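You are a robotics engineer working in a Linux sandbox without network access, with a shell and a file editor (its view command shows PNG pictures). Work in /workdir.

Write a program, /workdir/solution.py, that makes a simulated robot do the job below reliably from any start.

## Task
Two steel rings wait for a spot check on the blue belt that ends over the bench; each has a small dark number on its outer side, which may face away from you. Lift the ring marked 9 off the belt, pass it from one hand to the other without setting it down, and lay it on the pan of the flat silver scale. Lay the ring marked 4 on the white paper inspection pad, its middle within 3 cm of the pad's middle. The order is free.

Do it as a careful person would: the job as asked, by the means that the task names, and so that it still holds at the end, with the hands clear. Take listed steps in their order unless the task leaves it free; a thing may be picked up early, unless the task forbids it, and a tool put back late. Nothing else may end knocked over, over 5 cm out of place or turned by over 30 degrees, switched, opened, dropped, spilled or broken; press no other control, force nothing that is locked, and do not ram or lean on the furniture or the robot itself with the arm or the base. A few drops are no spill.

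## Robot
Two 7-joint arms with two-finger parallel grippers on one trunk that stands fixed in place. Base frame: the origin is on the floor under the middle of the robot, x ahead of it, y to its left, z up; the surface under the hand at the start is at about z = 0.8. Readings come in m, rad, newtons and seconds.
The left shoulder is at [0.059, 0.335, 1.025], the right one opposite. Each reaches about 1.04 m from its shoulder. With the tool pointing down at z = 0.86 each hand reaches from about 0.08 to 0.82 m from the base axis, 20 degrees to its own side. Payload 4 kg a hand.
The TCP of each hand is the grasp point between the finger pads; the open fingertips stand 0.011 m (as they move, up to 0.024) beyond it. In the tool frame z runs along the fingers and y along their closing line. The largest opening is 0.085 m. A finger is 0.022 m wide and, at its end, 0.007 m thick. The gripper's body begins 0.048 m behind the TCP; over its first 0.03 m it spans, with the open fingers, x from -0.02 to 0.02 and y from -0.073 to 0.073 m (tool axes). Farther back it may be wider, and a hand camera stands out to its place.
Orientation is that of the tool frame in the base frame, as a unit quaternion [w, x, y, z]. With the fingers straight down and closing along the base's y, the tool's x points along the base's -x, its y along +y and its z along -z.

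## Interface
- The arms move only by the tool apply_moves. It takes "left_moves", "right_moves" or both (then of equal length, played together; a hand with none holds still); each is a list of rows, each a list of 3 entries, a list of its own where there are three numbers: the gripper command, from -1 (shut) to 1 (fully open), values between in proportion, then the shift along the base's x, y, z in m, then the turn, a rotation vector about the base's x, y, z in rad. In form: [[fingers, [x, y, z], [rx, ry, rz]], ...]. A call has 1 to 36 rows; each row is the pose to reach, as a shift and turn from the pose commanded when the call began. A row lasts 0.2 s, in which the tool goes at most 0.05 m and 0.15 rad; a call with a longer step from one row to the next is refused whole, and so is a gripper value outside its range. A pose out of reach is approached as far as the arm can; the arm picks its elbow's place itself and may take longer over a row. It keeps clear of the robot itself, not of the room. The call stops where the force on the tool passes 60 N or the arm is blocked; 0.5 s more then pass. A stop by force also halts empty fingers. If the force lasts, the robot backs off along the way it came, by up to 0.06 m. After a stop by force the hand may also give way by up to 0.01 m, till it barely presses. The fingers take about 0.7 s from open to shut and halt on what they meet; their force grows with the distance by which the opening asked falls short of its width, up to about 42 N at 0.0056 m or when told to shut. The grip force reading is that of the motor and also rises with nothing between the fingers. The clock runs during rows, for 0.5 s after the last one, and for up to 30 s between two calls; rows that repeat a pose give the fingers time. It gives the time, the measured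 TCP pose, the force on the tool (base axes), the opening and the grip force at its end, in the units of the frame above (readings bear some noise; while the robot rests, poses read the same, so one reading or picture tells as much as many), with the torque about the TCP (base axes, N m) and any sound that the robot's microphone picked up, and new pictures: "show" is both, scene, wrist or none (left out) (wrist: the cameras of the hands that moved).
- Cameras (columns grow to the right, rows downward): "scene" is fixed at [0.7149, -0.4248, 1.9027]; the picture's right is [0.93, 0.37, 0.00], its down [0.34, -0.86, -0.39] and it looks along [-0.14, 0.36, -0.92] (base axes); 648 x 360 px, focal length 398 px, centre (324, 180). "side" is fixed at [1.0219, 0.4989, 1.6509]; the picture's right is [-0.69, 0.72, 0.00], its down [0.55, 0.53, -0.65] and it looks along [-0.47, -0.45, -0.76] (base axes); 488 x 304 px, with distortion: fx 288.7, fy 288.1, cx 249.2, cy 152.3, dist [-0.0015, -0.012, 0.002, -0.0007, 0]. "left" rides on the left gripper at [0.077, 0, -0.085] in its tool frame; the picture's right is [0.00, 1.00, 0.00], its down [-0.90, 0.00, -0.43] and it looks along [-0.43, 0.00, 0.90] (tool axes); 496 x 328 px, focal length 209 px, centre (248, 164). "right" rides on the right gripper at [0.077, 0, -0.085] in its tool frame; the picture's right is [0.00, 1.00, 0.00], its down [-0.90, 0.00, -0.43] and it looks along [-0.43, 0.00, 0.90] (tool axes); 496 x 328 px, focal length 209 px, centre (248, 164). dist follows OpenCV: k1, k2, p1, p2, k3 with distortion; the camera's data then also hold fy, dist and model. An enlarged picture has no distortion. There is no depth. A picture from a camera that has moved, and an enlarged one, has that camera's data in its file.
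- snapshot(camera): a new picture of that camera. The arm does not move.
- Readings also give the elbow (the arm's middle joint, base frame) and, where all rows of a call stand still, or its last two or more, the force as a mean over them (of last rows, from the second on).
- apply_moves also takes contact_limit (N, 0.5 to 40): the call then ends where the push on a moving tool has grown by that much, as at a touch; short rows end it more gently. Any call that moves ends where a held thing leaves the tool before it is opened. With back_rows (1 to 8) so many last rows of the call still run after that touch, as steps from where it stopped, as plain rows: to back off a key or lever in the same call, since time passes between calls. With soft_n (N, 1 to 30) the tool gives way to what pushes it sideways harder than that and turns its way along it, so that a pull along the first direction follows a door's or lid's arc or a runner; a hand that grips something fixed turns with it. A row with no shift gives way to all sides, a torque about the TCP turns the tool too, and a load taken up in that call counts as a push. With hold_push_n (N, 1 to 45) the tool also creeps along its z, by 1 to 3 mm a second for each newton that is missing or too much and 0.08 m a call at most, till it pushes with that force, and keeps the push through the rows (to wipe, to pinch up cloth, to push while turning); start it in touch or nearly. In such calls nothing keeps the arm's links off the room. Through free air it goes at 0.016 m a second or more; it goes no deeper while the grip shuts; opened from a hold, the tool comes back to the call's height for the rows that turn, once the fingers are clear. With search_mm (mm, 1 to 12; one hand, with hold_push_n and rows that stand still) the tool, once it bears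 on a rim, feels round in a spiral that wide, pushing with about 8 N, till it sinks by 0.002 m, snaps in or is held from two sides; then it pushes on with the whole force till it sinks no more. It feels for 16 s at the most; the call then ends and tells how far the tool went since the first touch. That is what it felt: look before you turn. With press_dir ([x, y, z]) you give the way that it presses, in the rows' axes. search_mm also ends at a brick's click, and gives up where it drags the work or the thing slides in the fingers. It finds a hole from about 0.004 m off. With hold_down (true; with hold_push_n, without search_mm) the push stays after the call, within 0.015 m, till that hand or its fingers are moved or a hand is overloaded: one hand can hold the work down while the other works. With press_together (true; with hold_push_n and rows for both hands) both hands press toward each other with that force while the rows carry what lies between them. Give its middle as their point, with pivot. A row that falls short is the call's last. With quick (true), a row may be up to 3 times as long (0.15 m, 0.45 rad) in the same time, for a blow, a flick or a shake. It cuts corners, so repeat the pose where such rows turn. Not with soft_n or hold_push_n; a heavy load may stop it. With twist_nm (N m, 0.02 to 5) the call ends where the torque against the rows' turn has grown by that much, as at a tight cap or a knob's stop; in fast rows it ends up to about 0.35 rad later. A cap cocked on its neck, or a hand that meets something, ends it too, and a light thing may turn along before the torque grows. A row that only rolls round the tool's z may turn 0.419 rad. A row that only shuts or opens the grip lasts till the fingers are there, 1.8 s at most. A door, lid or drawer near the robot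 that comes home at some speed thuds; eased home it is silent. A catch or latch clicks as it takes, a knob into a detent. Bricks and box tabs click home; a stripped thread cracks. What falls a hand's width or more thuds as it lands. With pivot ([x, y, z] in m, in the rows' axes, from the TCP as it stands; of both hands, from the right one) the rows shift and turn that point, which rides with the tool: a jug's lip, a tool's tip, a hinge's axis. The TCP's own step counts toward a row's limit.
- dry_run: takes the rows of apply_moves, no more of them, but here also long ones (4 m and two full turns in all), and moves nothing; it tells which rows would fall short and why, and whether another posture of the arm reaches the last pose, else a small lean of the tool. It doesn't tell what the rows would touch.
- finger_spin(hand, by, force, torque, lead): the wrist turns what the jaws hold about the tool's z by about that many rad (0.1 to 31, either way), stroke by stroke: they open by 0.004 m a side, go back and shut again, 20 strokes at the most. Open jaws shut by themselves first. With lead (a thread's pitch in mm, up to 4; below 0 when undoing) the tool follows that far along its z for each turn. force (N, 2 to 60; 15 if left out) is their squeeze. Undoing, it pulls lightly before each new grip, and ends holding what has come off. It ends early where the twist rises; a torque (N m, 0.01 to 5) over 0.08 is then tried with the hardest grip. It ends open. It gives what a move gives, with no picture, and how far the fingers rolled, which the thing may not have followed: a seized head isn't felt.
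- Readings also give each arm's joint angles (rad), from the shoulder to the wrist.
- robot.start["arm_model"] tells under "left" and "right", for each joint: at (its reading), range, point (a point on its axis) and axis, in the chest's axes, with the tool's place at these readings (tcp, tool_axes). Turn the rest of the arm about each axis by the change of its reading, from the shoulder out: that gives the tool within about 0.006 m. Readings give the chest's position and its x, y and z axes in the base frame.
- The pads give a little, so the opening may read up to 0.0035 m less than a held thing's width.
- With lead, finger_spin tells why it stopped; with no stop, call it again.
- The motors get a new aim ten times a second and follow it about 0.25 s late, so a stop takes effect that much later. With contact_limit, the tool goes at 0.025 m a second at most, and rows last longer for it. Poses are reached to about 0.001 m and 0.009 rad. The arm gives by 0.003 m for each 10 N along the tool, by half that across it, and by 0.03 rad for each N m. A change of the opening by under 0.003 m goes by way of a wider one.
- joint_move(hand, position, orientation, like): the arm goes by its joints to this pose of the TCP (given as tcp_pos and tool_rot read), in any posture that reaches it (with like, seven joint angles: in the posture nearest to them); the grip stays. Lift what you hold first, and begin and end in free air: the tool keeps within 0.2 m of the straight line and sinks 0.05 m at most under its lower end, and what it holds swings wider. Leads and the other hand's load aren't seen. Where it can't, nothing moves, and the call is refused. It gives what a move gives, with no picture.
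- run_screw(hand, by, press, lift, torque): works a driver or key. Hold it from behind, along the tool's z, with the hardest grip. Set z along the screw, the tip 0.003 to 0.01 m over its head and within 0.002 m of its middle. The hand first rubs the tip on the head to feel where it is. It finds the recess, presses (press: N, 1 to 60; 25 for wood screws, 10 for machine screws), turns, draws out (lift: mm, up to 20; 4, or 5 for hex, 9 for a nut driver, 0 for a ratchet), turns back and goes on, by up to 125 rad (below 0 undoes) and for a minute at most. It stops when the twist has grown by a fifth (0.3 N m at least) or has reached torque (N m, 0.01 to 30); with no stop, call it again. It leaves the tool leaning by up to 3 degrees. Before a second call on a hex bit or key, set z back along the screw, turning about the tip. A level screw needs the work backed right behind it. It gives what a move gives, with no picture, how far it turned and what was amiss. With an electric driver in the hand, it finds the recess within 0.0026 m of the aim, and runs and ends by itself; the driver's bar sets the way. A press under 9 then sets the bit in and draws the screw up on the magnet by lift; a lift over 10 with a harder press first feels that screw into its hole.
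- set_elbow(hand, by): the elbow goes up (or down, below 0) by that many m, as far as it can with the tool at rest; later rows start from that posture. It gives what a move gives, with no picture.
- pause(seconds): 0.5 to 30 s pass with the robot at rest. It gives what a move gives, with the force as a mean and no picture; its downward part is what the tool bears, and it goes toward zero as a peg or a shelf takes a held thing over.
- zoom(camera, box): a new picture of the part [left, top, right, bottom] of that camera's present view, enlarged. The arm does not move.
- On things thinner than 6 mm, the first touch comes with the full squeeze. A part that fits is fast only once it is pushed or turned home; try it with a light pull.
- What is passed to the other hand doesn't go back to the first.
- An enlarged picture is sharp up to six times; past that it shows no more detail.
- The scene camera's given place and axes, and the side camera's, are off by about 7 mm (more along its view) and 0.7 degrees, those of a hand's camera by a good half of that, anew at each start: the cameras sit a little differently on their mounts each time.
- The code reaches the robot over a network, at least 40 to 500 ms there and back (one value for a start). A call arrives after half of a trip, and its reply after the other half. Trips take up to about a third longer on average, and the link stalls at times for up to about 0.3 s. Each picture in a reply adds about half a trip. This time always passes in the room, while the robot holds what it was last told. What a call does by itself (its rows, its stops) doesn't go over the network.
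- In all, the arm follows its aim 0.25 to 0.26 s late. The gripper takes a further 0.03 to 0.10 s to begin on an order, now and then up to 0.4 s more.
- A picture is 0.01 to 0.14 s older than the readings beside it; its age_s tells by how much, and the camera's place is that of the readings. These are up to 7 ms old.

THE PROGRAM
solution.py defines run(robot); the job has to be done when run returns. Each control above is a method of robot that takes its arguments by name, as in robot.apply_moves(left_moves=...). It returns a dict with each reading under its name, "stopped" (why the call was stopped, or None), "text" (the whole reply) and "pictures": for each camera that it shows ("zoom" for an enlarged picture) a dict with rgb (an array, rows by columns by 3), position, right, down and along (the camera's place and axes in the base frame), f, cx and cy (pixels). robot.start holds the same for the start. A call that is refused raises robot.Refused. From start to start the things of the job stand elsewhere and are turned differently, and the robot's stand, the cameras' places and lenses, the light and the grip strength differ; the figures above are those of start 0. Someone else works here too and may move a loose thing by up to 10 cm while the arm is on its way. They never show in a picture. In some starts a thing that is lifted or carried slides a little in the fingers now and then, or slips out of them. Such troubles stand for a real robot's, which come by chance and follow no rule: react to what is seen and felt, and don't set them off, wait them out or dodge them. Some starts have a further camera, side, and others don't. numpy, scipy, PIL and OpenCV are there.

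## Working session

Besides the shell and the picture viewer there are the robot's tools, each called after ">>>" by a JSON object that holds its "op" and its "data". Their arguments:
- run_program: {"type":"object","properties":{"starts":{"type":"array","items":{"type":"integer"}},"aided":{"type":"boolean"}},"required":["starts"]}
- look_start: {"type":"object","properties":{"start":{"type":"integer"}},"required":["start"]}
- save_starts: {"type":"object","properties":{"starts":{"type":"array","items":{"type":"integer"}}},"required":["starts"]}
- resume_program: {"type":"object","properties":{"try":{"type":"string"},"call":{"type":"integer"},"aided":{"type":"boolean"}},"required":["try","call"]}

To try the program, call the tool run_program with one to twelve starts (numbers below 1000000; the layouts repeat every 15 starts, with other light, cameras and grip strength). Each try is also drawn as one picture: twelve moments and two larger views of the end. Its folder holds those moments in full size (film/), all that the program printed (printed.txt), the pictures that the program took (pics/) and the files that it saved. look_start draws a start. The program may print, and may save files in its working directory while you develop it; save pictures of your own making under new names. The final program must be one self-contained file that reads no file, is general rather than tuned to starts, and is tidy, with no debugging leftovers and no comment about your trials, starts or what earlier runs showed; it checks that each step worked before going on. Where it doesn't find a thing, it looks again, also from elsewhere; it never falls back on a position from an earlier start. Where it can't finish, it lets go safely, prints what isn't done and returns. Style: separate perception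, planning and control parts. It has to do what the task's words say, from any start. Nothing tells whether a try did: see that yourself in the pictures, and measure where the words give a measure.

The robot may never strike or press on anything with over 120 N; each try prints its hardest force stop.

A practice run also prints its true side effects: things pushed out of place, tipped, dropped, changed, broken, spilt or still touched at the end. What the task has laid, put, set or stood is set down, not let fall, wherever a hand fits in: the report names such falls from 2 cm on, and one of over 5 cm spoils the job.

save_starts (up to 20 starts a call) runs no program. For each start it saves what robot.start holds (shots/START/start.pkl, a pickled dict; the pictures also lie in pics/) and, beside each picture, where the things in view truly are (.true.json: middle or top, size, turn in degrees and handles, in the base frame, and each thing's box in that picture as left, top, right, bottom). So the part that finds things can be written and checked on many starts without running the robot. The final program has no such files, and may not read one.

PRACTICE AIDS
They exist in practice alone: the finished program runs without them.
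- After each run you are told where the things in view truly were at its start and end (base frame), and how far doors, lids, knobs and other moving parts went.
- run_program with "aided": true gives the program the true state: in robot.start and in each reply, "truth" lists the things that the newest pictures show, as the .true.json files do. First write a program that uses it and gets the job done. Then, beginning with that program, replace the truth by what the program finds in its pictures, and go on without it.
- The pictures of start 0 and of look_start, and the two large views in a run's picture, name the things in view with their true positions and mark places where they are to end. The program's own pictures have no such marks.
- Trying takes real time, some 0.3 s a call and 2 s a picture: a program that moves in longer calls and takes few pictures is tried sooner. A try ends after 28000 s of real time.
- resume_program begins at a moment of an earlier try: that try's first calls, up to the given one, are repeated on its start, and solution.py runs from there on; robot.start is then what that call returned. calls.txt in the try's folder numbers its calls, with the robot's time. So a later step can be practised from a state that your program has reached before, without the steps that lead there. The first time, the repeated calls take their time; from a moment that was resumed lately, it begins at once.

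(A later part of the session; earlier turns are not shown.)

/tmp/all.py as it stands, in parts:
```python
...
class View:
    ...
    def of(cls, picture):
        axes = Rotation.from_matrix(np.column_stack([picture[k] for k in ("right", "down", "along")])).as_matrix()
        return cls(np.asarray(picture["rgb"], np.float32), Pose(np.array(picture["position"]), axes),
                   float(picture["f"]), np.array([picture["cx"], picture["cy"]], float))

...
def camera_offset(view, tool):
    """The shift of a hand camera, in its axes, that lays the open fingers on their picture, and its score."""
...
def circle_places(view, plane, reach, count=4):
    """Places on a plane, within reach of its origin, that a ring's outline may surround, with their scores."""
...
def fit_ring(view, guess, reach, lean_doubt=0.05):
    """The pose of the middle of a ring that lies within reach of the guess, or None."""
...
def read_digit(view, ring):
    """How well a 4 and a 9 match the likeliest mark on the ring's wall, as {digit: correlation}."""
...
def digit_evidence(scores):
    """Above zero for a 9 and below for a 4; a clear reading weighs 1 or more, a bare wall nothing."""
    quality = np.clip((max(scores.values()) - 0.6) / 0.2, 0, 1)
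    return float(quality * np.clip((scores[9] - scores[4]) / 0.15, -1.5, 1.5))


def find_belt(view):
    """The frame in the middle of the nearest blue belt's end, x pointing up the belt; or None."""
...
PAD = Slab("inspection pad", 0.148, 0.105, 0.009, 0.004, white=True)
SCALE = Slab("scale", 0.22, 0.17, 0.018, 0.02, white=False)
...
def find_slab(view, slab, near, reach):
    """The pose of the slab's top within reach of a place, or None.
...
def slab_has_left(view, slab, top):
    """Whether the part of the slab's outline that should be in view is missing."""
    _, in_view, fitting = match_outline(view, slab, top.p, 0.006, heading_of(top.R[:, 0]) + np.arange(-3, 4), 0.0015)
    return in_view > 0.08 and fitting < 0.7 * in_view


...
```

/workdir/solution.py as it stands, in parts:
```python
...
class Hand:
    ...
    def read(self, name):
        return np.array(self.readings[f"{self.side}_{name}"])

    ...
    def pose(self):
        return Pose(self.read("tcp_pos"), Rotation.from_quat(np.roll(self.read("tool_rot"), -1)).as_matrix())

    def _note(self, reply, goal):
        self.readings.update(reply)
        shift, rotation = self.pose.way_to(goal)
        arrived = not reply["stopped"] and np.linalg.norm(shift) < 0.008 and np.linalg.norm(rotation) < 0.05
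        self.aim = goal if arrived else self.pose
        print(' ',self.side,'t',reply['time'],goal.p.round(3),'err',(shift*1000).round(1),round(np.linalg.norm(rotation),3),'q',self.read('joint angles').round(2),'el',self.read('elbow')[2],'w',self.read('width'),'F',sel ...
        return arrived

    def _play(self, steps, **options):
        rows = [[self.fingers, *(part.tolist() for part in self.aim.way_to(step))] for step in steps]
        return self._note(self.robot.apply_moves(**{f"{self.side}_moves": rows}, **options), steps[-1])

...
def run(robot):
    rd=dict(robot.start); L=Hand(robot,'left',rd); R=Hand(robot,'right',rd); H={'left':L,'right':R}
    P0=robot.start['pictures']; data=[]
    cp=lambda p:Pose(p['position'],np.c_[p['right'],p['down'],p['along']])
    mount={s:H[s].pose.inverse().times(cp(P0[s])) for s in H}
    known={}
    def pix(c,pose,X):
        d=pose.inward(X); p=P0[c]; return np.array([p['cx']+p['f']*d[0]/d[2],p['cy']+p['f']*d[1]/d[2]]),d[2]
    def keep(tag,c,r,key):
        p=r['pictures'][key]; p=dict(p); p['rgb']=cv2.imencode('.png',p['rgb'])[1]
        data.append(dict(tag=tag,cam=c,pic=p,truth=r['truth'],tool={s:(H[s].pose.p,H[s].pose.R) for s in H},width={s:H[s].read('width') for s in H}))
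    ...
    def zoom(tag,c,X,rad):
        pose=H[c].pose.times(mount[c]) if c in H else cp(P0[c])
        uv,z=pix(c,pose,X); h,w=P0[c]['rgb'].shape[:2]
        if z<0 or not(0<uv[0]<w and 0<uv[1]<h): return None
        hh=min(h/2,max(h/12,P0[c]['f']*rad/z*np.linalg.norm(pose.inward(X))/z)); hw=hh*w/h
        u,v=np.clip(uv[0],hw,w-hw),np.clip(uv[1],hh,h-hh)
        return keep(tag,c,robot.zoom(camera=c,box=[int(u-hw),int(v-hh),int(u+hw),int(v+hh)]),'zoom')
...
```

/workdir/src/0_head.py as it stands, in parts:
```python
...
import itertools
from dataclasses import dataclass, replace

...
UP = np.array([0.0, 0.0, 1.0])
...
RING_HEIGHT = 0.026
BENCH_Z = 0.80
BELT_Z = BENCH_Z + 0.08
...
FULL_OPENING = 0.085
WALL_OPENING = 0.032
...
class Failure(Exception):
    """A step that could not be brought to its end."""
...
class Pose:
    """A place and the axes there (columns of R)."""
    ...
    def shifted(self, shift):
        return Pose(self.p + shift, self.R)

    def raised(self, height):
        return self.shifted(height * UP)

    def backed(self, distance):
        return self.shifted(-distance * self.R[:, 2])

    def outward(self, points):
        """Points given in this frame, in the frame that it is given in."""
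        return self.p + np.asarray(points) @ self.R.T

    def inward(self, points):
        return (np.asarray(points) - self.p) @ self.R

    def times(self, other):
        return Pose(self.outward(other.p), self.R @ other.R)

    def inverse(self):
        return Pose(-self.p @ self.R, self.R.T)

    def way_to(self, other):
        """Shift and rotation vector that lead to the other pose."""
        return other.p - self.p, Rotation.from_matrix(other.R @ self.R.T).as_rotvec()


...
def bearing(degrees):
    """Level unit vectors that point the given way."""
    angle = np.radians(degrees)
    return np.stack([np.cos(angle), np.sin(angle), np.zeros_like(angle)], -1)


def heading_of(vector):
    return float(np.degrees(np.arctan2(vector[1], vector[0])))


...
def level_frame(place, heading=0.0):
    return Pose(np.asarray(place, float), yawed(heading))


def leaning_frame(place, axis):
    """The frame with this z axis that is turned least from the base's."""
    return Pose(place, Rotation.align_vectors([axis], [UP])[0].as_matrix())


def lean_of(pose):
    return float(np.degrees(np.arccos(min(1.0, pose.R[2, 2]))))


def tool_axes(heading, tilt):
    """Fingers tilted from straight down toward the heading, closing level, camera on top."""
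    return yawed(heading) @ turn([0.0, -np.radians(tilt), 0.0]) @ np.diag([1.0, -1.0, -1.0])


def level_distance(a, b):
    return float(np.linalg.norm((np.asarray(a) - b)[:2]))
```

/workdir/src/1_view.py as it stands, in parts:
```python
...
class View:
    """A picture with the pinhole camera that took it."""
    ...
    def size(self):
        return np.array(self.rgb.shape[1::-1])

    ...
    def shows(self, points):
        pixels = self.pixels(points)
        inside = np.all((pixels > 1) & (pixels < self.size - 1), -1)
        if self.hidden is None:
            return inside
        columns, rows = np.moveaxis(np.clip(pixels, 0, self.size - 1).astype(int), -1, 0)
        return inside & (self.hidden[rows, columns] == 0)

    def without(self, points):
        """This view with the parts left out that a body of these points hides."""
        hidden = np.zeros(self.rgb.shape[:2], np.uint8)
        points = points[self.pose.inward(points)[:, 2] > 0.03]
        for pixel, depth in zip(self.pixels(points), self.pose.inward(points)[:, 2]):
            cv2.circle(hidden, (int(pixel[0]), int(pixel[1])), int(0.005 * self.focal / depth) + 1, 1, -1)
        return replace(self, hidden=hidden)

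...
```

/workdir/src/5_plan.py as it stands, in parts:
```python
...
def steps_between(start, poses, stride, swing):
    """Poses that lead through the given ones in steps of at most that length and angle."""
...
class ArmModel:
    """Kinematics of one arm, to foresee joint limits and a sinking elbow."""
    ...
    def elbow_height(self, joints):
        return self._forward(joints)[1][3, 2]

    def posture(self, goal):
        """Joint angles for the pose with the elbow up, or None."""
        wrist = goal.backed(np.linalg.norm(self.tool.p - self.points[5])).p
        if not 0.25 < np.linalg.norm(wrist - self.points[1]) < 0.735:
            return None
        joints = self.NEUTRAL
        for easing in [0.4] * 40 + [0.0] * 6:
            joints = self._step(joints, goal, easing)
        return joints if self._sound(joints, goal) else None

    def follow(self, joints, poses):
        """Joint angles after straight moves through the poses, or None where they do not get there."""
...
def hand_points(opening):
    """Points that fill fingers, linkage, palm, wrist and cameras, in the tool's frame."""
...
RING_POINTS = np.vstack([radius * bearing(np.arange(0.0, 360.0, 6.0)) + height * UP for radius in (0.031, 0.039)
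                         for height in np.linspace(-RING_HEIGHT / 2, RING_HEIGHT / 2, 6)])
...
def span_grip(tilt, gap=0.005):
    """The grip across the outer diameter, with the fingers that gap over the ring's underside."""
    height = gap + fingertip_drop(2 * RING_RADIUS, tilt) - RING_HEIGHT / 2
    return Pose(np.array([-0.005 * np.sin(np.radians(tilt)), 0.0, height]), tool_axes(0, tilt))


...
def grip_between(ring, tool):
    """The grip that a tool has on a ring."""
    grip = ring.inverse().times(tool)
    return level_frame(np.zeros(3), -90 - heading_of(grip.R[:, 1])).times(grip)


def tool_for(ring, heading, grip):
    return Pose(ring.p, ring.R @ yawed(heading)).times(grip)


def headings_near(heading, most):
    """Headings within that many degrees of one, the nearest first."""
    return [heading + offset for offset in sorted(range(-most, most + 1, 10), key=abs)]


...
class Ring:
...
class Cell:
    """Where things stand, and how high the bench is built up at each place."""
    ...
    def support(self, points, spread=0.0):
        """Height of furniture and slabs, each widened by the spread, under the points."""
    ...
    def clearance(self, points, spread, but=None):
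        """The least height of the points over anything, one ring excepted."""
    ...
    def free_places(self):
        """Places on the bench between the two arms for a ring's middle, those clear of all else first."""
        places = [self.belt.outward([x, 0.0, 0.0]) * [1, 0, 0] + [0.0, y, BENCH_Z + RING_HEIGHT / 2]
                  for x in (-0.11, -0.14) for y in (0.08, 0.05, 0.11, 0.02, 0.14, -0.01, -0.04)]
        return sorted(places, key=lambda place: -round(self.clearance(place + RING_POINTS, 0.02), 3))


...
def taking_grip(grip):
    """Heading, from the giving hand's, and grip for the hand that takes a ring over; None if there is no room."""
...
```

```bash
cd /workdir; cat > src/6_control.py <<'E'


# ---------------------------------------------------------------- control

class Eye:
    """A fixed camera."""

    def __init__(self, robot, name):
        self.robot, self.name = robot, name
        self.first = View.of(robot.start["pictures"][name])

    def present(self):
        """The camera as it stands, with an old picture."""
        return self.first

    def _view(self, picture):
        return View.of(picture)

    def look(self):
        return self._view(self.robot.snapshot(camera=self.name)["pictures"][self.name])

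    def look_at(self, point, radius):
        """An enlarged view of a ball around the point, or None if that is outside the picture."""
        view = self.present()
        if not view.shows(point):
            return None
        depth, distance = view.pose.inward(point)[2], np.linalg.norm(point - view.pose.p)
        half = view.size / 2 * np.clip(2 * view.focal * radius * distance / depth ** 2 / view.size[1], 1 / 6, 1)
        middle = np.clip(view.pixels(point), half, view.size - half)
        box = np.r_[middle - half, middle + half].round().astype(int)
        return self._view(self.robot.zoom(camera=self.name, box=box.tolist())["pictures"]["zoom"])


class HandEye(Eye):
    """A hand's camera, whose place on the hand is found from the fingers in its picture."""

    def __init__(self, robot, hand):
        super().__init__(robot, hand.side)
        self.hand, self.mount, self.score = hand, hand.pose.inverse().times(self.first.pose), 0.0
        self.calibrate(self.first)

    def calibrate(self, view):
        offset, score = camera_offset(view, self.hand.pose)
        if score > self.score:
            self.mount, self.score = Pose(self.mount.outward(offset), self.mount.R), score

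    def present(self, tool=None):
        return replace(self.first, pose=(tool or self.hand.pose).times(self.mount))

    def _view(self, picture):
        view = View.of(picture)
        return replace(view, pose=Pose(self.hand.pose.outward(self.mount.p), view.pose.R))

    def look_past_hand(self):
        return self.look().without(self.hand.pose.outward(self.hand.body()))


class Hand:
    """One arm with its gripper and camera."""
    SWING_Z = Cell.HIGHEST + 0.11

    def __init__(self, robot, side, readings, cell, rest, bench_heading):
        self.robot, self.side, self.readings, self.cell = robot, side, readings, cell
        self.rest, self.bench_heading = rest, bench_heading
        self.model = ArmModel(robot.start, side)
        self.rest_joints = self.model.posture(rest)
        self.aim, self.asked_opening = self.pose, FULL_OPENING
        self.ring = self.grip = self.held_width = None
        self.eye = HandEye(robot, self)

    def read(self, name):
        return np.array(self.readings[f"{self.side}_{name}"])

    @property
    def pose(self):
        return Pose(self.read("tcp_pos"), Rotation.from_quat(np.roll(self.read("tool_rot"), -1)).as_matrix())

    @property
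    def heading(self):
        return heading_of(self.aim.R[:, 1]) + 90

    def body(self):
        """Points of the hand and what it holds, in the tool's frame."""
        points = hand_points(round(float(np.clip(self.read("width"), 0, FULL_OPENING)), 3))
        return points if self.ring is None else np.vstack([points, self.grip.inward(RING_POINTS)])

    def held_pose(self):
        ring = self.pose.times(self.grip.inverse())
        return leaning_frame(ring.p, ring.R[:, 2])

    # Moves

    def _call(self, control, goal, **arguments):
        """Run a control that should end at the goal. Gives the reason if it did not."""
        try:
            reply = control(**arguments)
        except self.robot.Refused as refusal:
            raise Failure(f"a move of the {self.side} hand was refused: {refusal}") from None
        self.readings.update(reply)
        shift, rotation = self.pose.way_to(goal)
        short = np.linalg.norm(shift) > 0.008 or np.linalg.norm(rotation) > 0.05
        reason = reply["stopped"] or ("it fell short" if short else None)
        self.aim = self.pose if reason else goal
        return reason

    def _play(self, steps, **options):
        fingers = 2 * self.asked_opening / FULL_OPENING - 1
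        rows = [[fingers, *(part.tolist() for part in self.aim.way_to(step))] for step in steps]
        return self._call(self.robot.apply_moves, steps[-1], **{f"{self.side}_moves": rows}, **options)

    def _confirm(self, reason):
        self.check_hold()
        if reason:
            raise Failure(f"the {self.side} hand did not arrive: {reason}")

    def glide(self, poses, stride=0.04):
        """Straight moves through the poses."""
        steps = steps_between(self.aim, poses, stride, 0.13)
        steps.append(steps[-1])
        for first in range(0, len(steps), 30):
            self._confirm(self._play(steps[first:first + 30]))

    def feel(self, shift, force=5.0):
        """A slow move that ends at a touch; tells whether it did."""
        steps = steps_between(self.aim, [self.aim.shifted(shift)], 0.04, 0.13)
        touched = self._play(steps + steps[-1:], contact_limit=force) is not None
        self.check_hold()
        return touched

    def settle(self, goal):
        """Go to a pose close by and take out the error that friction in the joints leaves."""
        self.glide([goal], stride=0.015)
        for _ in range(3):
            error = goal.p - self.pose.p
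            if np.linalg.norm(error) < 0.0007:
                break
            self.glide([self.aim.shifted(error)])

    def _route(self, goals, start, joints):
        route = self.cell.route(start, goals, self.body())
        return route if self.model.follow(joints, route) is not None else None

    def can_go(self, goals, by_rest=False):
        start = (self.rest, self.rest_joints) if by_rest else (self.aim, self.read("joint angles"))
        return self._route(goals, *start) is not None

    def first_feasible(self, options):
        """From pairs of a choice and its poses, the first choice that the arm can do; direct ways come first."""
        options = [(choice, goals) for choice, goals in options]
        for by_rest in (False, True):
            for choice, goals in options:
                if self.model.within_reach(goals[-1]) and self.can_go(goals, by_rest):
                    return choice
        return None

    def travel(self, *goals):
        """Through free air and over whatever is in the way."""
        if not self.can_go(goals):
            self.lift_elbow()
        if not self.can_go(goals):
            self.swing_to_rest()
        route = self._route(goals, self.aim, self.read("joint angles"))
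        if route is None:
            raise Failure(f"the {self.side} arm has no way to {goals[-1].p.round(2)}")
        self.glide(route)
        self.lift_elbow()

    def lift_elbow(self):
        best = self.model.posture(self.aim)
        sag = 0.0 if best is None else self.model.elbow_height(best) - self.read("elbow")[2]
        if sag > 0.04:
            self._call(self.robot.set_elbow, self.aim, hand=self.side, by=float(sag))
            self.check_hold()

    def swing_to_rest(self):
        """Rise well over everything, then go by the joints into the resting posture."""
        rise = self.SWING_Z - self.aim.p[2]
        if rise > 0:
            high = [self.aim.raised(rise).shifted(-pull * bearing(self.heading)) for pull in (0, 0.1, 0.2, 0.3, -0.1)]
            routes = (self._route([pose], self.aim, self.read("joint angles")) for pose in high)
            self.glide(next(filter(None, routes), high[:1]))
        orientation = np.roll(Rotation.from_matrix(self.rest.R).as_quat(), 1)
        self._confirm(self._call(self.robot.joint_move, self.rest, hand=self.side, position=self.rest.p.tolist(),
                                 orientation=orientation.tolist(), like=self.rest_joints.tolist()))

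    def park(self):
        if np.linalg.norm(self.aim.p - self.rest.p) > 0.01 or not np.allclose(self.aim.R, self.rest.R, atol=0.05):
            self.travel(self.rest)

    # Fingers

    def open_to(self, opening):
        self.asked_opening = opening
        if self._play([self.aim] * 3):
            self._play([self.aim] * 3)

    def take(self, ring, least, most):
        """Close on the ring; if the width is not in that range, open again."""
        opening = self.asked_opening
        self.open_to(0.0)
        if not least < self.read("width") < most:
            self.open_to(opening)
            raise Failure(f"the {self.side} fingers did not close on the ring")
        self.ring, self.grip, self.held_width = ring, grip_between(ring.pose, self.pose), float(self.read("width"))
        ring.held = True

    def release(self):
        ring, self.ring = self.ring, None
        self.open_to(WALL_OPENING if self.held_width < WALL_OPENING else FULL_OPENING)
        return ring

    def check_hold(self):
        """Keep track of the held ring, and give up the step if it has left the fingers."""
        if self.ring is None:
            return
        self.ring.pose = self.held_pose()
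        if self.read("width") < self.held_width - 0.005:
            self.ring.held, self.ring = False, None
            raise Failure(f"the ring slipped out of the {self.side} hand")

    def look_at_load(self):
        """Measure how the held ring lies in the fingers now."""
        guess = self.held_pose()
        view = self.eye.look_at(guess.p, 0.062)
        seen = view and fit_ring(view, guess, 0.02, lean_doubt=0.2)
        if seen:
            self.ring.pose, self.grip = seen, grip_between(seen, self.pose)


class Job:
    """The steps of the spot check, each with its own check."""
    HOVER = 0.032
    SPAN_WIDTHS = (0.076, 0.083)
    WALL_WIDTHS = (0.007, 0.021)
    TOLERANCE = 0.02

    def __init__(self, robot):
        readings, self.cell = dict(robot.start), Cell()
        self.left = Hand(robot, "left", readings, self.cell, Pose(np.array([0.64, 0.3, 1.24]), tool_axes(0, 36)), -80)
        self.right = Hand(robot, "right", readings, self.cell,
                          Pose(np.array([0.42, -0.37, 1.14]), tool_axes(70, 28)), 70)
        self.fixed_eyes = [Eye(robot, name) for name in ("scene", "side") if name in robot.start["pictures"]]
        self.done = set()

    def other(self, hand):
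        return self.right if hand is self.left else self.left

    # Looking

    def prepare(self):
        for hand in (self.right, self.left):
            hand.swing_to_rest()
            hand.eye.calibrate(hand.eye.look_at(hand.pose.p, 0.05))

    def survey_belt(self):
        """Find the belt and its two rings, the nearer one first."""
        hints = [find_belt(eye.first) for eye in self.fixed_eyes]
        spots = [belt.outward([0.11, 0, 0]) for belt in hints if belt]
        spots += [self.left.rest.p + [0, side, 0] for side in (0, 0.2, -0.2)]
        for spot in spots:
            self.left.travel(Pose(np.r_[spot[:2], self.left.rest.p[2]], self.left.rest.R))
            view = self.left.eye.look()
            belt = find_belt(view)
            if belt and view.without(self.left.pose.outward(self.left.body())).shows(belt.outward([0.01, 0, 0])):
                self.cell.belt = belt
                break
        else:
            raise Failure("the belt was not found")
        rings = []
        for ahead in (0.0, 0.15, -0.06):
            self.left.travel(self.left.aim.shifted(ahead * belt.R[:, 0] - abs(ahead) / 2 * UP))
            for pose in self.rings_in_view(self.left.eye, belt.outward([0.3, 0, 0]), (0.3, 0.06), rings, 2):
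                rings += [pose] if self.cell.on_belt(pose.p) else []
            if len(rings) >= 2:
                self.cell.rings = [Ring(pose) for pose in sorted(rings, key=lambda pose: pose.p[0])[:2]]
                return
        raise Failure("two rings were not found on the belt")

    def rings_in_view(self, eye, near, reach, known, wanted):
        """Poses of up to so many rings within reach of a place, other than the known ones."""
        view, places, found = eye.look(), [], []
        for level in (BENCH_Z + PAD.height / 2, BENCH_Z + SCALE.height, BELT_Z):
            plane = level_frame([*near[:2], level + RING_HEIGHT])
            places += [(score, place) for place, score in circle_places(view, plane, reach, 5)
                       if abs(self.cell.support(place[None])[0] - level) < 0.014 + 0.01 * (level < BELT_Z)]
        for _, place in sorted(places, key=lambda item: -item[0])[:6]:
            if len(found) < wanted and all(level_distance(place, pose.p) > 0.05 for pose in known + found):
                close = eye.look_at(place, 0.06)
                pose = close and fit_ring(close, level_frame(place).raised(-RING_HEIGHT / 2), 0.015)
                if pose and all(level_distance(pose.p, other.p) > 0.03 for other in known + found):
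                    found.append(pose)
        return found

    def viewpoint(self, hand, target, azimuth):
        """A pose in which the hand's camera sees the target from that side, or None."""
        options = []
        for out, heading, tilt in itertools.product((0.21, 0.13), (0, -25, 25, -50, 50, -75), (45, 35, 55, 20, 5)):
            axes = tool_axes(heading, tilt)
            tool = Pose(target + out * bearing(azimuth) + 0.22 * UP - axes @ hand.eye.mount.p, axes)
            view = hand.eye.present(tool)
            pixels = view.pixels(target + 1.2 * RING_POINTS[::20])
            in_front = np.all((pixels > 0) & (pixels < view.size * [1, 0.56]))
            between_fingers = np.all((pixels > view.size * [0.38, 0]) & (pixels < view.size * [0.62, 0.88]))
            if (in_front or between_fingers) and self.cell.clearance(tool.outward(hand.body()), 0.03) > 0.04:
                options.append((tool, [tool]))
        return hand.first_feasible(options)

    def read_numbers(self):
        """Look at the rings from one side after the other until their numbers are clear."""
        near, far = self.cell.rings

        def evidence(eye):
            total = 0.0
            for ring, sign in ((near, 1), (far, -1)):
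                view = eye.look_at(ring.pose.p, 0.065)
                pose = view and fit_ring(view, ring.pose, 0.035)
                total += sign * digit_evidence(read_digit(view, pose)) if pose else 0.0
            return total

        near_is_nine = sum(evidence(eye) for eye in [self.left.eye] + self.fixed_eyes)
        for ring, azimuth in itertools.product((near, far), (180, -100, 90, 0, -50, 135, 45, -140)):
            if abs(near_is_nine) >= 1:
                break
            tool = self.viewpoint(self.left, ring.pose.p, azimuth)
            if tool:
                self.left.travel(tool)
                near_is_nine += evidence(self.left.eye)
        if abs(near_is_nine) < 0.3:
            raise Failure("the numbers could not be read")
        near.number, far.number = (9, 4) if near_is_nine > 0 else (4, 9)

    def spot_slab(self, slab, view, near=None):
        """Look for the slab near a pose, or all over the bench; tells whether it was found."""
        anywhere = level_frame([self.cell.belt.p[0] - 0.08, -0.05, BENCH_Z])
        top = find_slab(view, slab, near or anywhere, 0.13 if near else (0.22, 0.5))
        if top:
            self.cell.tops[slab] = top
        return top is not None

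    def search_slab(self, slab):
        """Look for the slab all over the bench, with the fixed cameras and then with a free hand."""
        if any(self.spot_slab(slab, eye.look()) for eye in self.fixed_eyes):
            return
        for hand in (self.right, self.left):
            if hand.ring is None and self.other(hand).ring is None:
                self.other(hand).park()
            for y in ((-0.37, -0.2) if hand is self.right else (0.3, 0.15)) if hand.ring is None else ():
                hand.travel(Pose(np.array([0.42, y, 1.14]), tool_axes(hand.bench_heading, 30)))
                found = self.spot_slab(slab, hand.eye.look_past_hand())
                hand.park()
                if found:
                    return
        raise Failure(f"the {slab.name} was not found")

    def look_down_on(self, hand, place, height):
        """Bring the empty hand's camera about that high over a place."""
        natural = 0 if self.cell.on_belt(place) else hand.bench_heading
        options = []
        for heading, tilt in itertools.product(headings_near(natural, 90)[::2], (30, 45, 15)):
            axes = tool_axes(heading, tilt)
            sight = axes @ hand.eye.mount.R[:, 2]
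            tool = Pose(place + sight * height / sight[2] - axes @ hand.eye.mount.p, axes)
            if self.cell.clearance(tool.outward(hand.body()), 0.02) > 0.025:
                options.append((tool, [tool]))
        tool = hand.first_feasible(options)
        if tool:
            hand.travel(tool)
        return tool is not None

    def search_ring(self, hand, ring):
        """Find a ring that is not where it was last seen."""
        others = [other.pose for other in self.cell.rings if other is not ring]
        last, belt = np.r_[ring.pose.p[:2], min(ring.pose.p[2], BELT_Z + RING_HEIGHT)], self.cell.belt
        spots = [(last, 0.25)] + [(belt.outward(spot), 0.36) for spot in (
            (-0.1, -0.2, -0.06), (0.25, 0, 0.02), (-0.1, 0.1, -0.06), (-0.1, -0.5, -0.06))]
        for spot, height in spots:
            eyes = [hand.eye] if self.look_down_on(hand, spot, height) else []
            for eye in eyes + self.fixed_eyes:
                for pose in self.rings_in_view(eye, spot, 0.22, others, 1):
                    ring.pose = pose
                    return
        raise Failure(f"ring {ring.number} was not found")

    # Handling

    def choose_grip(self, hand, ring):
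        """Heading and grip for taking a ring that lies somewhere."""
        on_belt = self.cell.on_belt(ring.pose.p)
        tilts = (53, 57, 35, 20) if ring.number == 9 and not ring.passed else (35, 45, 53, 57, 20)
        headings = headings_near(0, 40) if on_belt else headings_near(hand.bench_heading, 110)
        options = []
        for tilt, gap, heading in itertools.product(tilts, (0.005, 0.012), headings):
            tool = tool_for(ring.pose, heading, span_grip(tilt, gap))
            if self.cell.clearance(tool.outward(hand_points(FULL_OPENING)), 0.003, but=ring) > 0.001:
                options.append(((heading, span_grip(tilt, gap)), [tool.raised(self.HOVER + 0.01), tool]))
        choice = hand.first_feasible(options)
        if choice is None:
            raise Failure(f"there is no room to take ring {ring.number}")
        return choice

    def pick(self, hand, ring):
        self.other(hand).park()
        hand.open_to(FULL_OPENING)
        others = [other.pose for other in self.cell.rings if other is not ring]
        for _ in range(6):
            heading, grip = self.choose_grip(hand, ring)
            hand.travel(tool_for(ring.pose, heading, grip).raised(self.HOVER))
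            view = hand.eye.look_at(ring.pose.p, 0.065)
            seen = view and fit_ring(view, ring.pose, 0.02)
            if not seen or any(level_distance(seen.p, other.p) < 0.03 for other in others):
                self.search_ring(hand, ring)
                continue
            moved, ring.pose = np.linalg.norm(seen.p - ring.pose.p), seen
            if moved < 0.007:
                break
        else:
            raise Failure(f"ring {ring.number} did not stay in view")
        hand.settle(tool_for(ring.pose, heading, grip).raised(self.HOVER))
        if hand.feel(-self.HOVER * UP):
            raise Failure(f"the fingers met something on their way around ring {ring.number}")
        hand.take(ring, *self.SPAN_WIDTHS)
        hand.glide([hand.aim.raised(0.03).backed(0.008)], stride=0.01)

    def carry_off_belt(self, hand):
        """Along the belt's middle and over its end, so that the ring stays over flat ground."""
        belt, ring = self.cell.belt, hand.ring
        along = belt.inward(ring.pose.p)[0]
        stations = [(0.14, -20)] * int(along > 0.17) + [(-0.07, -70)] * int(along > -0.06)
        if ring.pose.p[2] > BELT_Z and stations:
            hand.travel(*(tool_for(level_frame(belt.outward([x, 0, 0.05])), heading, hand.grip)
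                          for x, heading in stations))

    def hand_over(self, ring):
        giver, taker = self.left, self.right
        self.carry_off_belt(giver)
        place = level_frame(self.cell.free_places()[0]).raised(0.045)
        giver.travel(tool_for(place, giver.bench_heading, giver.grip))
        giver.look_at_load()
        if taking_grip(giver.grip) is None:
            self.set_down(giver, place.raised(-0.045), giver.bench_heading)
            raise Failure("the ring lay in the fingers so that the other hand had no room")
        if lean_of(ring.pose) > 4:
            giver.travel(tool_for(place, giver.bench_heading, giver.grip))
        turn_by, grip = taking_grip(giver.grip)
        heading = giver.bench_heading + turn_by
        taker.open_to(WALL_OPENING)
        taker.travel(tool_for(ring.pose, heading, grip).backed(0.1))
        for distance in (0.06, self.HOVER):
            giver.look_at_load()
            taker.glide([tool_for(ring.pose, heading, grip).backed(distance)], stride=0.02)
            giver.check_hold()
        giver.look_at_load()
        taker.settle(tool_for(ring.pose, heading, grip).backed(self.HOVER))
        if taker.feel(self.HOVER * taker.aim.R[:, 2]):
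            raise Failure("the taking hand met something")
        giver.check_hold()
        taker.take(ring, *self.WALL_WIDTHS)
        giver.release()
        taker.check_hold()
        ring.passed = True
        giver.glide([giver.aim.backed(0.055)], stride=0.012)
        giver.glide([giver.aim.backed(0.06).raised(0.04)])
        taker.check_hold()

    def choose_laying(self, hand, seat):
        """The heading at which the hand can lay its ring at the seat."""
        options = []
        for room in (0.015, 0.004):
            for heading in headings_near(hand.bench_heading, 80):
                tool = tool_for(seat, heading, hand.grip)
                if self.cell.clearance(tool.outward(hand.body()), room) > -0.002:
                    options.append((heading, [tool.raised(0.03), tool]))
        heading = hand.first_feasible(options)
        if heading is None:
            raise Failure(f"there is no room to lay ring {hand.ring.number} down")
        return heading

    def set_down(self, hand, seat, heading):
        """Lower the held ring until it is borne, let go, and rise."""
        hand.glide([tool_for(seat.raised(0.014), heading, hand.grip)], stride=0.015)
        if not hand.feel(-0.022 * UP, force=4.0):
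            raise Failure("nothing bore the ring")
        hand.release().held = False
        hand.glide([hand.aim.raised(0.05)], stride=0.015)

    def lay(self, hand, slab):
        self.carry_off_belt(hand)
        self.other(hand).park()
        for attempt in range(3):
            seat = self.cell.seat(slab)
            heading = self.choose_laying(hand, seat)
            outlook = seat.raised(0.07 + 0.04 * attempt).shifted(-0.11 * bearing(heading))
            hand.travel(tool_for(outlook, heading, hand.grip))
            if not self.spot_slab(slab, hand.eye.look_past_hand(), self.cell.tops[slab]):
                self.search_slab(slab)
            hand.look_at_load()
            seat = self.cell.seat(slab)
            heading = self.choose_laying(hand, seat)
            hand.travel(tool_for(seat.raised(0.03), heading, hand.grip))
            if not slab_has_left(hand.eye.look_past_hand(), slab, self.cell.tops[slab]):
                break
        hand.look_at_load()
        self.set_down(hand, seat, heading)

    def inspect(self, hand, ring, slab):
        """See that the ring lies flat in its place on the slab."""
        self.other(hand).park()
        hand.open_to(FULL_OPENING)
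        self.look_down_on(hand, ring.pose.p, 0.27)
        if not self.spot_slab(slab, hand.eye.look_past_hand(), self.cell.tops[slab]):
            self.search_slab(slab)
        view = hand.eye.look_at(ring.pose.p, 0.065)
        seen = view and fit_ring(view, ring.pose, 0.02)
        if seen:
            ring.pose = seen
        else:
            self.search_ring(hand, ring)
        offset = ring.pose.p - self.cell.seat(slab).p
        if np.hypot(*offset[:2]) > self.TOLERANCE or lean_of(ring.pose) > 5:
            raise Failure(f"ring {ring.number} lies {100 * np.hypot(*offset[:2]):.1f} cm off its place")

    def back_off(self):
        """After a failed step, draw empty hands back from whatever they are at."""
        for hand in (self.right, self.left):
            with suppress(Failure):
                hand.check_hold()
        for hand in (self.right, self.left):
            if hand.ring is None and hand.aim.p[2] < Cell.HIGHEST:
                with suppress(Failure):
                    hand.open_to(hand.asked_opening or FULL_OPENING)
                    narrow = hand.asked_opening < FULL_OPENING
                    hand.glide([hand.aim.backed(0.07) if narrow else hand.aim.raised(0.04).backed(0.01)], stride=0.015)

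    def deliver(self, ring):
        """Bring a ring to its place, taking up the work again from wherever a step has failed."""
        slab = SCALE if ring.number == 9 else PAD
        self.done.discard(ring.number)
        for _ in range(8):
            try:
                hand = self.right if ring.passed else self.left
                if not ring.held:
                    self.pick(hand, ring)
                if ring.number == 9 and not ring.passed:
                    self.hand_over(ring)
                    hand = self.right
                self.lay(hand, slab)
                self.inspect(hand, ring, slab)
                self.done.add(ring.number)
                return
            except Failure as trouble:
                print(f"Ring {ring.number}: {trouble}; trying again.")
                self.back_off()
        self.let_go()

    def let_go(self):
        """Set down whatever is still held."""
        for hand in (self.right, self.left):
            for _ in range(2 * (hand.ring is not None)):
                with suppress(Failure):
                    if hand.ring and not hand.feel(-0.16 * UP, force=4.0):
                        continue
                    if hand.ring:
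                        hand.release().held = False
        self.back_off()

    def work(self):
        self.prepare()
        self.survey_belt()
        for slab in (PAD, SCALE):
            self.search_slab(slab)
        self.read_numbers()
        for ring in self.cell.rings:
            self.deliver(ring)
        first = self.cell.rings[0]
        if first.number in self.done:
            try:
                self.inspect(*((self.right, first, SCALE) if first.number == 9 else (self.left, first, PAD)))
            except Failure as trouble:
                print(f"Ring {first.number}: {trouble}; trying again.")
                self.deliver(first)


def run(robot):
    job = Job(robot)
    try:
        job.work()
    except Failure as trouble:
        print(f"Stopped: {trouble}.")
        job.let_go()
    for hand in (job.left, job.right):
        with suppress(Failure):
            hand.park()
    for number, place in ((9, "passed from hand to hand and laid on the scale"), (4, "laid on the inspection pad")):
        print(f"Ring {number} was {place}." if number in job.done else f"Not done: ring {number} was not {place}.")
E
python3 - <<'E'
s=open('/workdir/src/0_head.py').read()
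s=s.replace('from dataclasses','from contextlib import suppress\nfrom dataclasses')
open('/workdir/src/0_head.py','w').write(s)
s=open('/workdir/src/5_plan.py').read()
s=s.replace('''    def posture(self, goal):
        """Joint angles for the pose with the elbow up, or None."""
        wrist = goal.backed(np.linalg.norm(self.tool.p - self.points[5])).p
        if not 0.25 < np.linalg.norm(wrist - self.points[1]) < 0.735:
            return None
''','''    def within_reach(self, goal):
        wrist = goal.backed(np.linalg.norm(self.tool.p - self.points[5])).p
        return 0.25 < np.linalg.norm(wrist - self.points[1]) < 0.735

    def posture(self, goal):
        """Joint angles for the pose with the elbow up, or None."""
''')
open('/workdir/src/5_plan.py','w').write(s)
E
cat > dev/trace.py <<'E'


# ---- development trace (not part of the final program)
import time as _time, sys as _sys
np.set_printoptions(suppress=True, linewidth=200, precision=3)
_log = open('trace.txt', 'w') if __name__ != 'lib' else _sys.stdout
def _say(*a):
    print(*a, file=_log); _log.flush()
def _fmt(x):
    if isinstance(x, Pose): return f"P{x.p.round(4)}lean{lean_of(x):.1f}h{heading_of(x.R[:,0]):.0f}"
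    if isinstance(x, Ring): return f"ring{x.number}@{_fmt(x.pose)}"
    if isinstance(x, Hand): return x.side
    if isinstance(x, Eye): return 'eye:' + x.name
    if isinstance(x, Slab): return x.name
    if isinstance(x, (View, Job)): return ''
    if isinstance(x, (list, tuple)): return '[' + ','.join(_fmt(y) for y in x) + ']'
    if isinstance(x, dict): return str({k: round(v, 2) for k, v in x.items()})
    if isinstance(x, np.ndarray): return str(x.round(3))
    if isinstance(x, float): return f"{x:.3f}"
    return str(x)
def _wrap(f, name, enter):
    def g(*a, **k):
        if enter: _say('>>', name, *map(_fmt, a))
        t = _time.process_time(); r = f(*a, **k)
        if not enter or r is not None: _say('   ', name, *(map(_fmt, a) if not enter else ()), '->', _fmt(r), f'({_time.process_time()-t:.1f}s)')
        return r
    return g
for _n in 'survey_belt read_numbers search_slab search_ring pick hand_over lay inspect back_off let_go set_down carry_off_belt'.split():
    setattr(Job, _n, _wrap(getattr(Job, _n), _n, True))
for _n in 'choose_grip choose_laying viewpoint'.split():
    setattr(Job, _n, _wrap(getattr(Job, _n), _n, False))
for _n in 'fit_ring read_digit find_slab slab_has_left find_belt camera_offset taking_grip'.split():
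    globals()[_n] = _wrap(globals()[_n], _n, False)
_call0 = Hand._call
def _call(self, control, goal, **k):
    try:
        r = _call0(self, control, goal, **k)
    except Failure as e:
        _say('  REFUSED', e); raise
    rd = self.readings; rows = k.get(self.side + '_moves')
    _say(f"  {self.side[0].upper()} t{rd['time']:.1f}", f"rows{len(rows)}" if rows else getattr(control, '__name__', '?') + str(k.get('by', '')), 'feel' * ('contact_limit' in k), goal.p.round(3),
         f"h{self.heading:.0f} t{180-lean_of(goal):.0f}", 'err', (self.pose.way_to(goal)[0] * 1000).round(1), 'q', self.read('joint angles').round(1),
         f"el{self.read('elbow')[2]:.2f} w{self.read('width')}", 'F', self.read('force'), (r or '')[:110], [l for l in rd['text'].split('\n') if 'heard' in l] or '')
    return r
Hand._call = _call
_load0 = Hand.look_at_load
def _load(self):
    _load0(self); _say('    GRIP', self.side, (self.grip.p * 1000).round(1), f'tilt{180-lean_of(self.grip):.1f} roll{np.degrees(self.grip.R[2,1]):.1f}')
Hand.look_at_load = _load
E
cat > build.sh <<'E'
#!/bin/sh
cd /workdir
if [ "$1" = final ]; then cat src/[0-9]*.py > solution.py; else cat src/[0-9]*.py dev/trace.py > solution.py; fi
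python3 -m py_compile solution.py
E
chmod +x build.sh; ./build.sh; wc -l solution.py
```

```text
1340 solution.py
```

```bash
cd /workdir; wc -l src/*
```

```text
  107 src/0_head.py
   61 src/1_view.py
  124 src/2_ring.py
   61 src/3_digits.py
  100 src/4_things.py
  244 src/5_plan.py
  594 src/6_control.py
 1291 total
```

>>> {"op": "run_program", "data": {"starts": [2]}}

```text
start 2: the program ran to its end; ended at 151 s after 96 calls; force stops 0; side effects: none; picture: runs/008_start2/film.png
truly, at the start (base frame, m): steel ring middle [0.881, 0.269, 0.893], turned -174.0 degrees; bench scale pan top [0.408, -0.32, 0.818], turned -90.0 degrees; steel ring middle [0.677, 0.304, 0.893], turned 60.0 degrees; inspection pad middle [0.494, 0.093, 0.804], turned -21.0 degrees; height gauge lever middle [0.648, -0.193, 0.938], turned to -0.0 degrees (shut 0.0, open 60.0); gauge platen middle [0.65, -0.15, 0.838], slid to -0.0 (shut 0.0, open 0.055); height gauge middle [0.67, -0.15, 0.905], turned -90.0 degrees; bench scale middle [0.39, -0.32, 0.809], turned -90.0 degrees; height gauge zero button middle [0.735, -0.105, 0.839], slid to -0.0 (shut 0.0, open 0.004); rubber stamp middle [0.67, -0.295, 0.839], turned -90.0 degrees; bench scale tare button middle [0.304, -0.375, 0.819], slid to -0.0 (shut 0.0, open 0.002)
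truly, at the end (base frame, m): steel ring middle [0.407, -0.322, 0.831], turned 127.0 degrees; bench scale pan top [0.408, -0.32, 0.818], turned -90.0 degrees; steel ring middle [0.493, 0.093, 0.822], turned -10.0 degrees; inspection pad middle [0.494, 0.093, 0.804], turned -21.0 degrees; bench scale middle [0.39, -0.32, 0.809], turned -90.0 degrees; bench scale tare button middle [0.304, -0.375, 0.819], slid to -0.0 (shut 0.0, open 0.002); height gauge lever middle [0.648, -0.193, 0.938], turned to -0.0 degrees (shut 0.0, open 60.0); rubber stamp middle [0.67, -0.295, 0.839], turned -90.0 degrees; nail brush middle [0.7, -0.41, 0.817], turned -88.0 degrees; air valve middle [0.592, -0.65, 0.86], turned to 0.0 degrees (shut 0.0, open 90.0); gauge platen middle [0.65, -0.15, 0.838], slid to -0.0 (shut 0.0, open 0.055); height gauge middle [0.67, -0.15, 0.905], turned -90.0 degrees; sponge middle [0.675, -0.535, 0.816]
truly, parts that move: height gauge lever turns from 0 (shut) to 60 (open) degrees: -0 at the start, -0 to -0 on the way, -0 at the end; gauge platen slides from 0 (shut) to 55 (open) mm: -0 at the start, -0 to -0 on the way, -0 at the end; height gauge zero button slides from 0 (shut) to 4 (open) mm: -0 at the start, -0 to -0 on the way, -0 at the end; bench scale tare button slides from 0 (shut) to 2 (open) mm: -0 at the start, -0 to -0 on the way, -0 at the end; air valve turns from 0 (shut) to 90 (open) degrees: 0 at the start, 0 to 0 on the way, 0 at the end; mastering button slides from 0 (shut) to 4 (open) mm: -0 at the start, -0 to -0 on the way, -0 at the end; ramp roller turns from 0 (shut) to 360 (open) degrees: 0 at the start, 0 to 0 on the way, 0 at the end; ramp roller turns from 0 (shut) to 360 (open) degrees: 0 at the start, 0 to 0 on the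 way, 0 at the end
Ring 9 was passed from hand to hand and laid on the scale.
Ring 4 was laid on the inspection pad.
```

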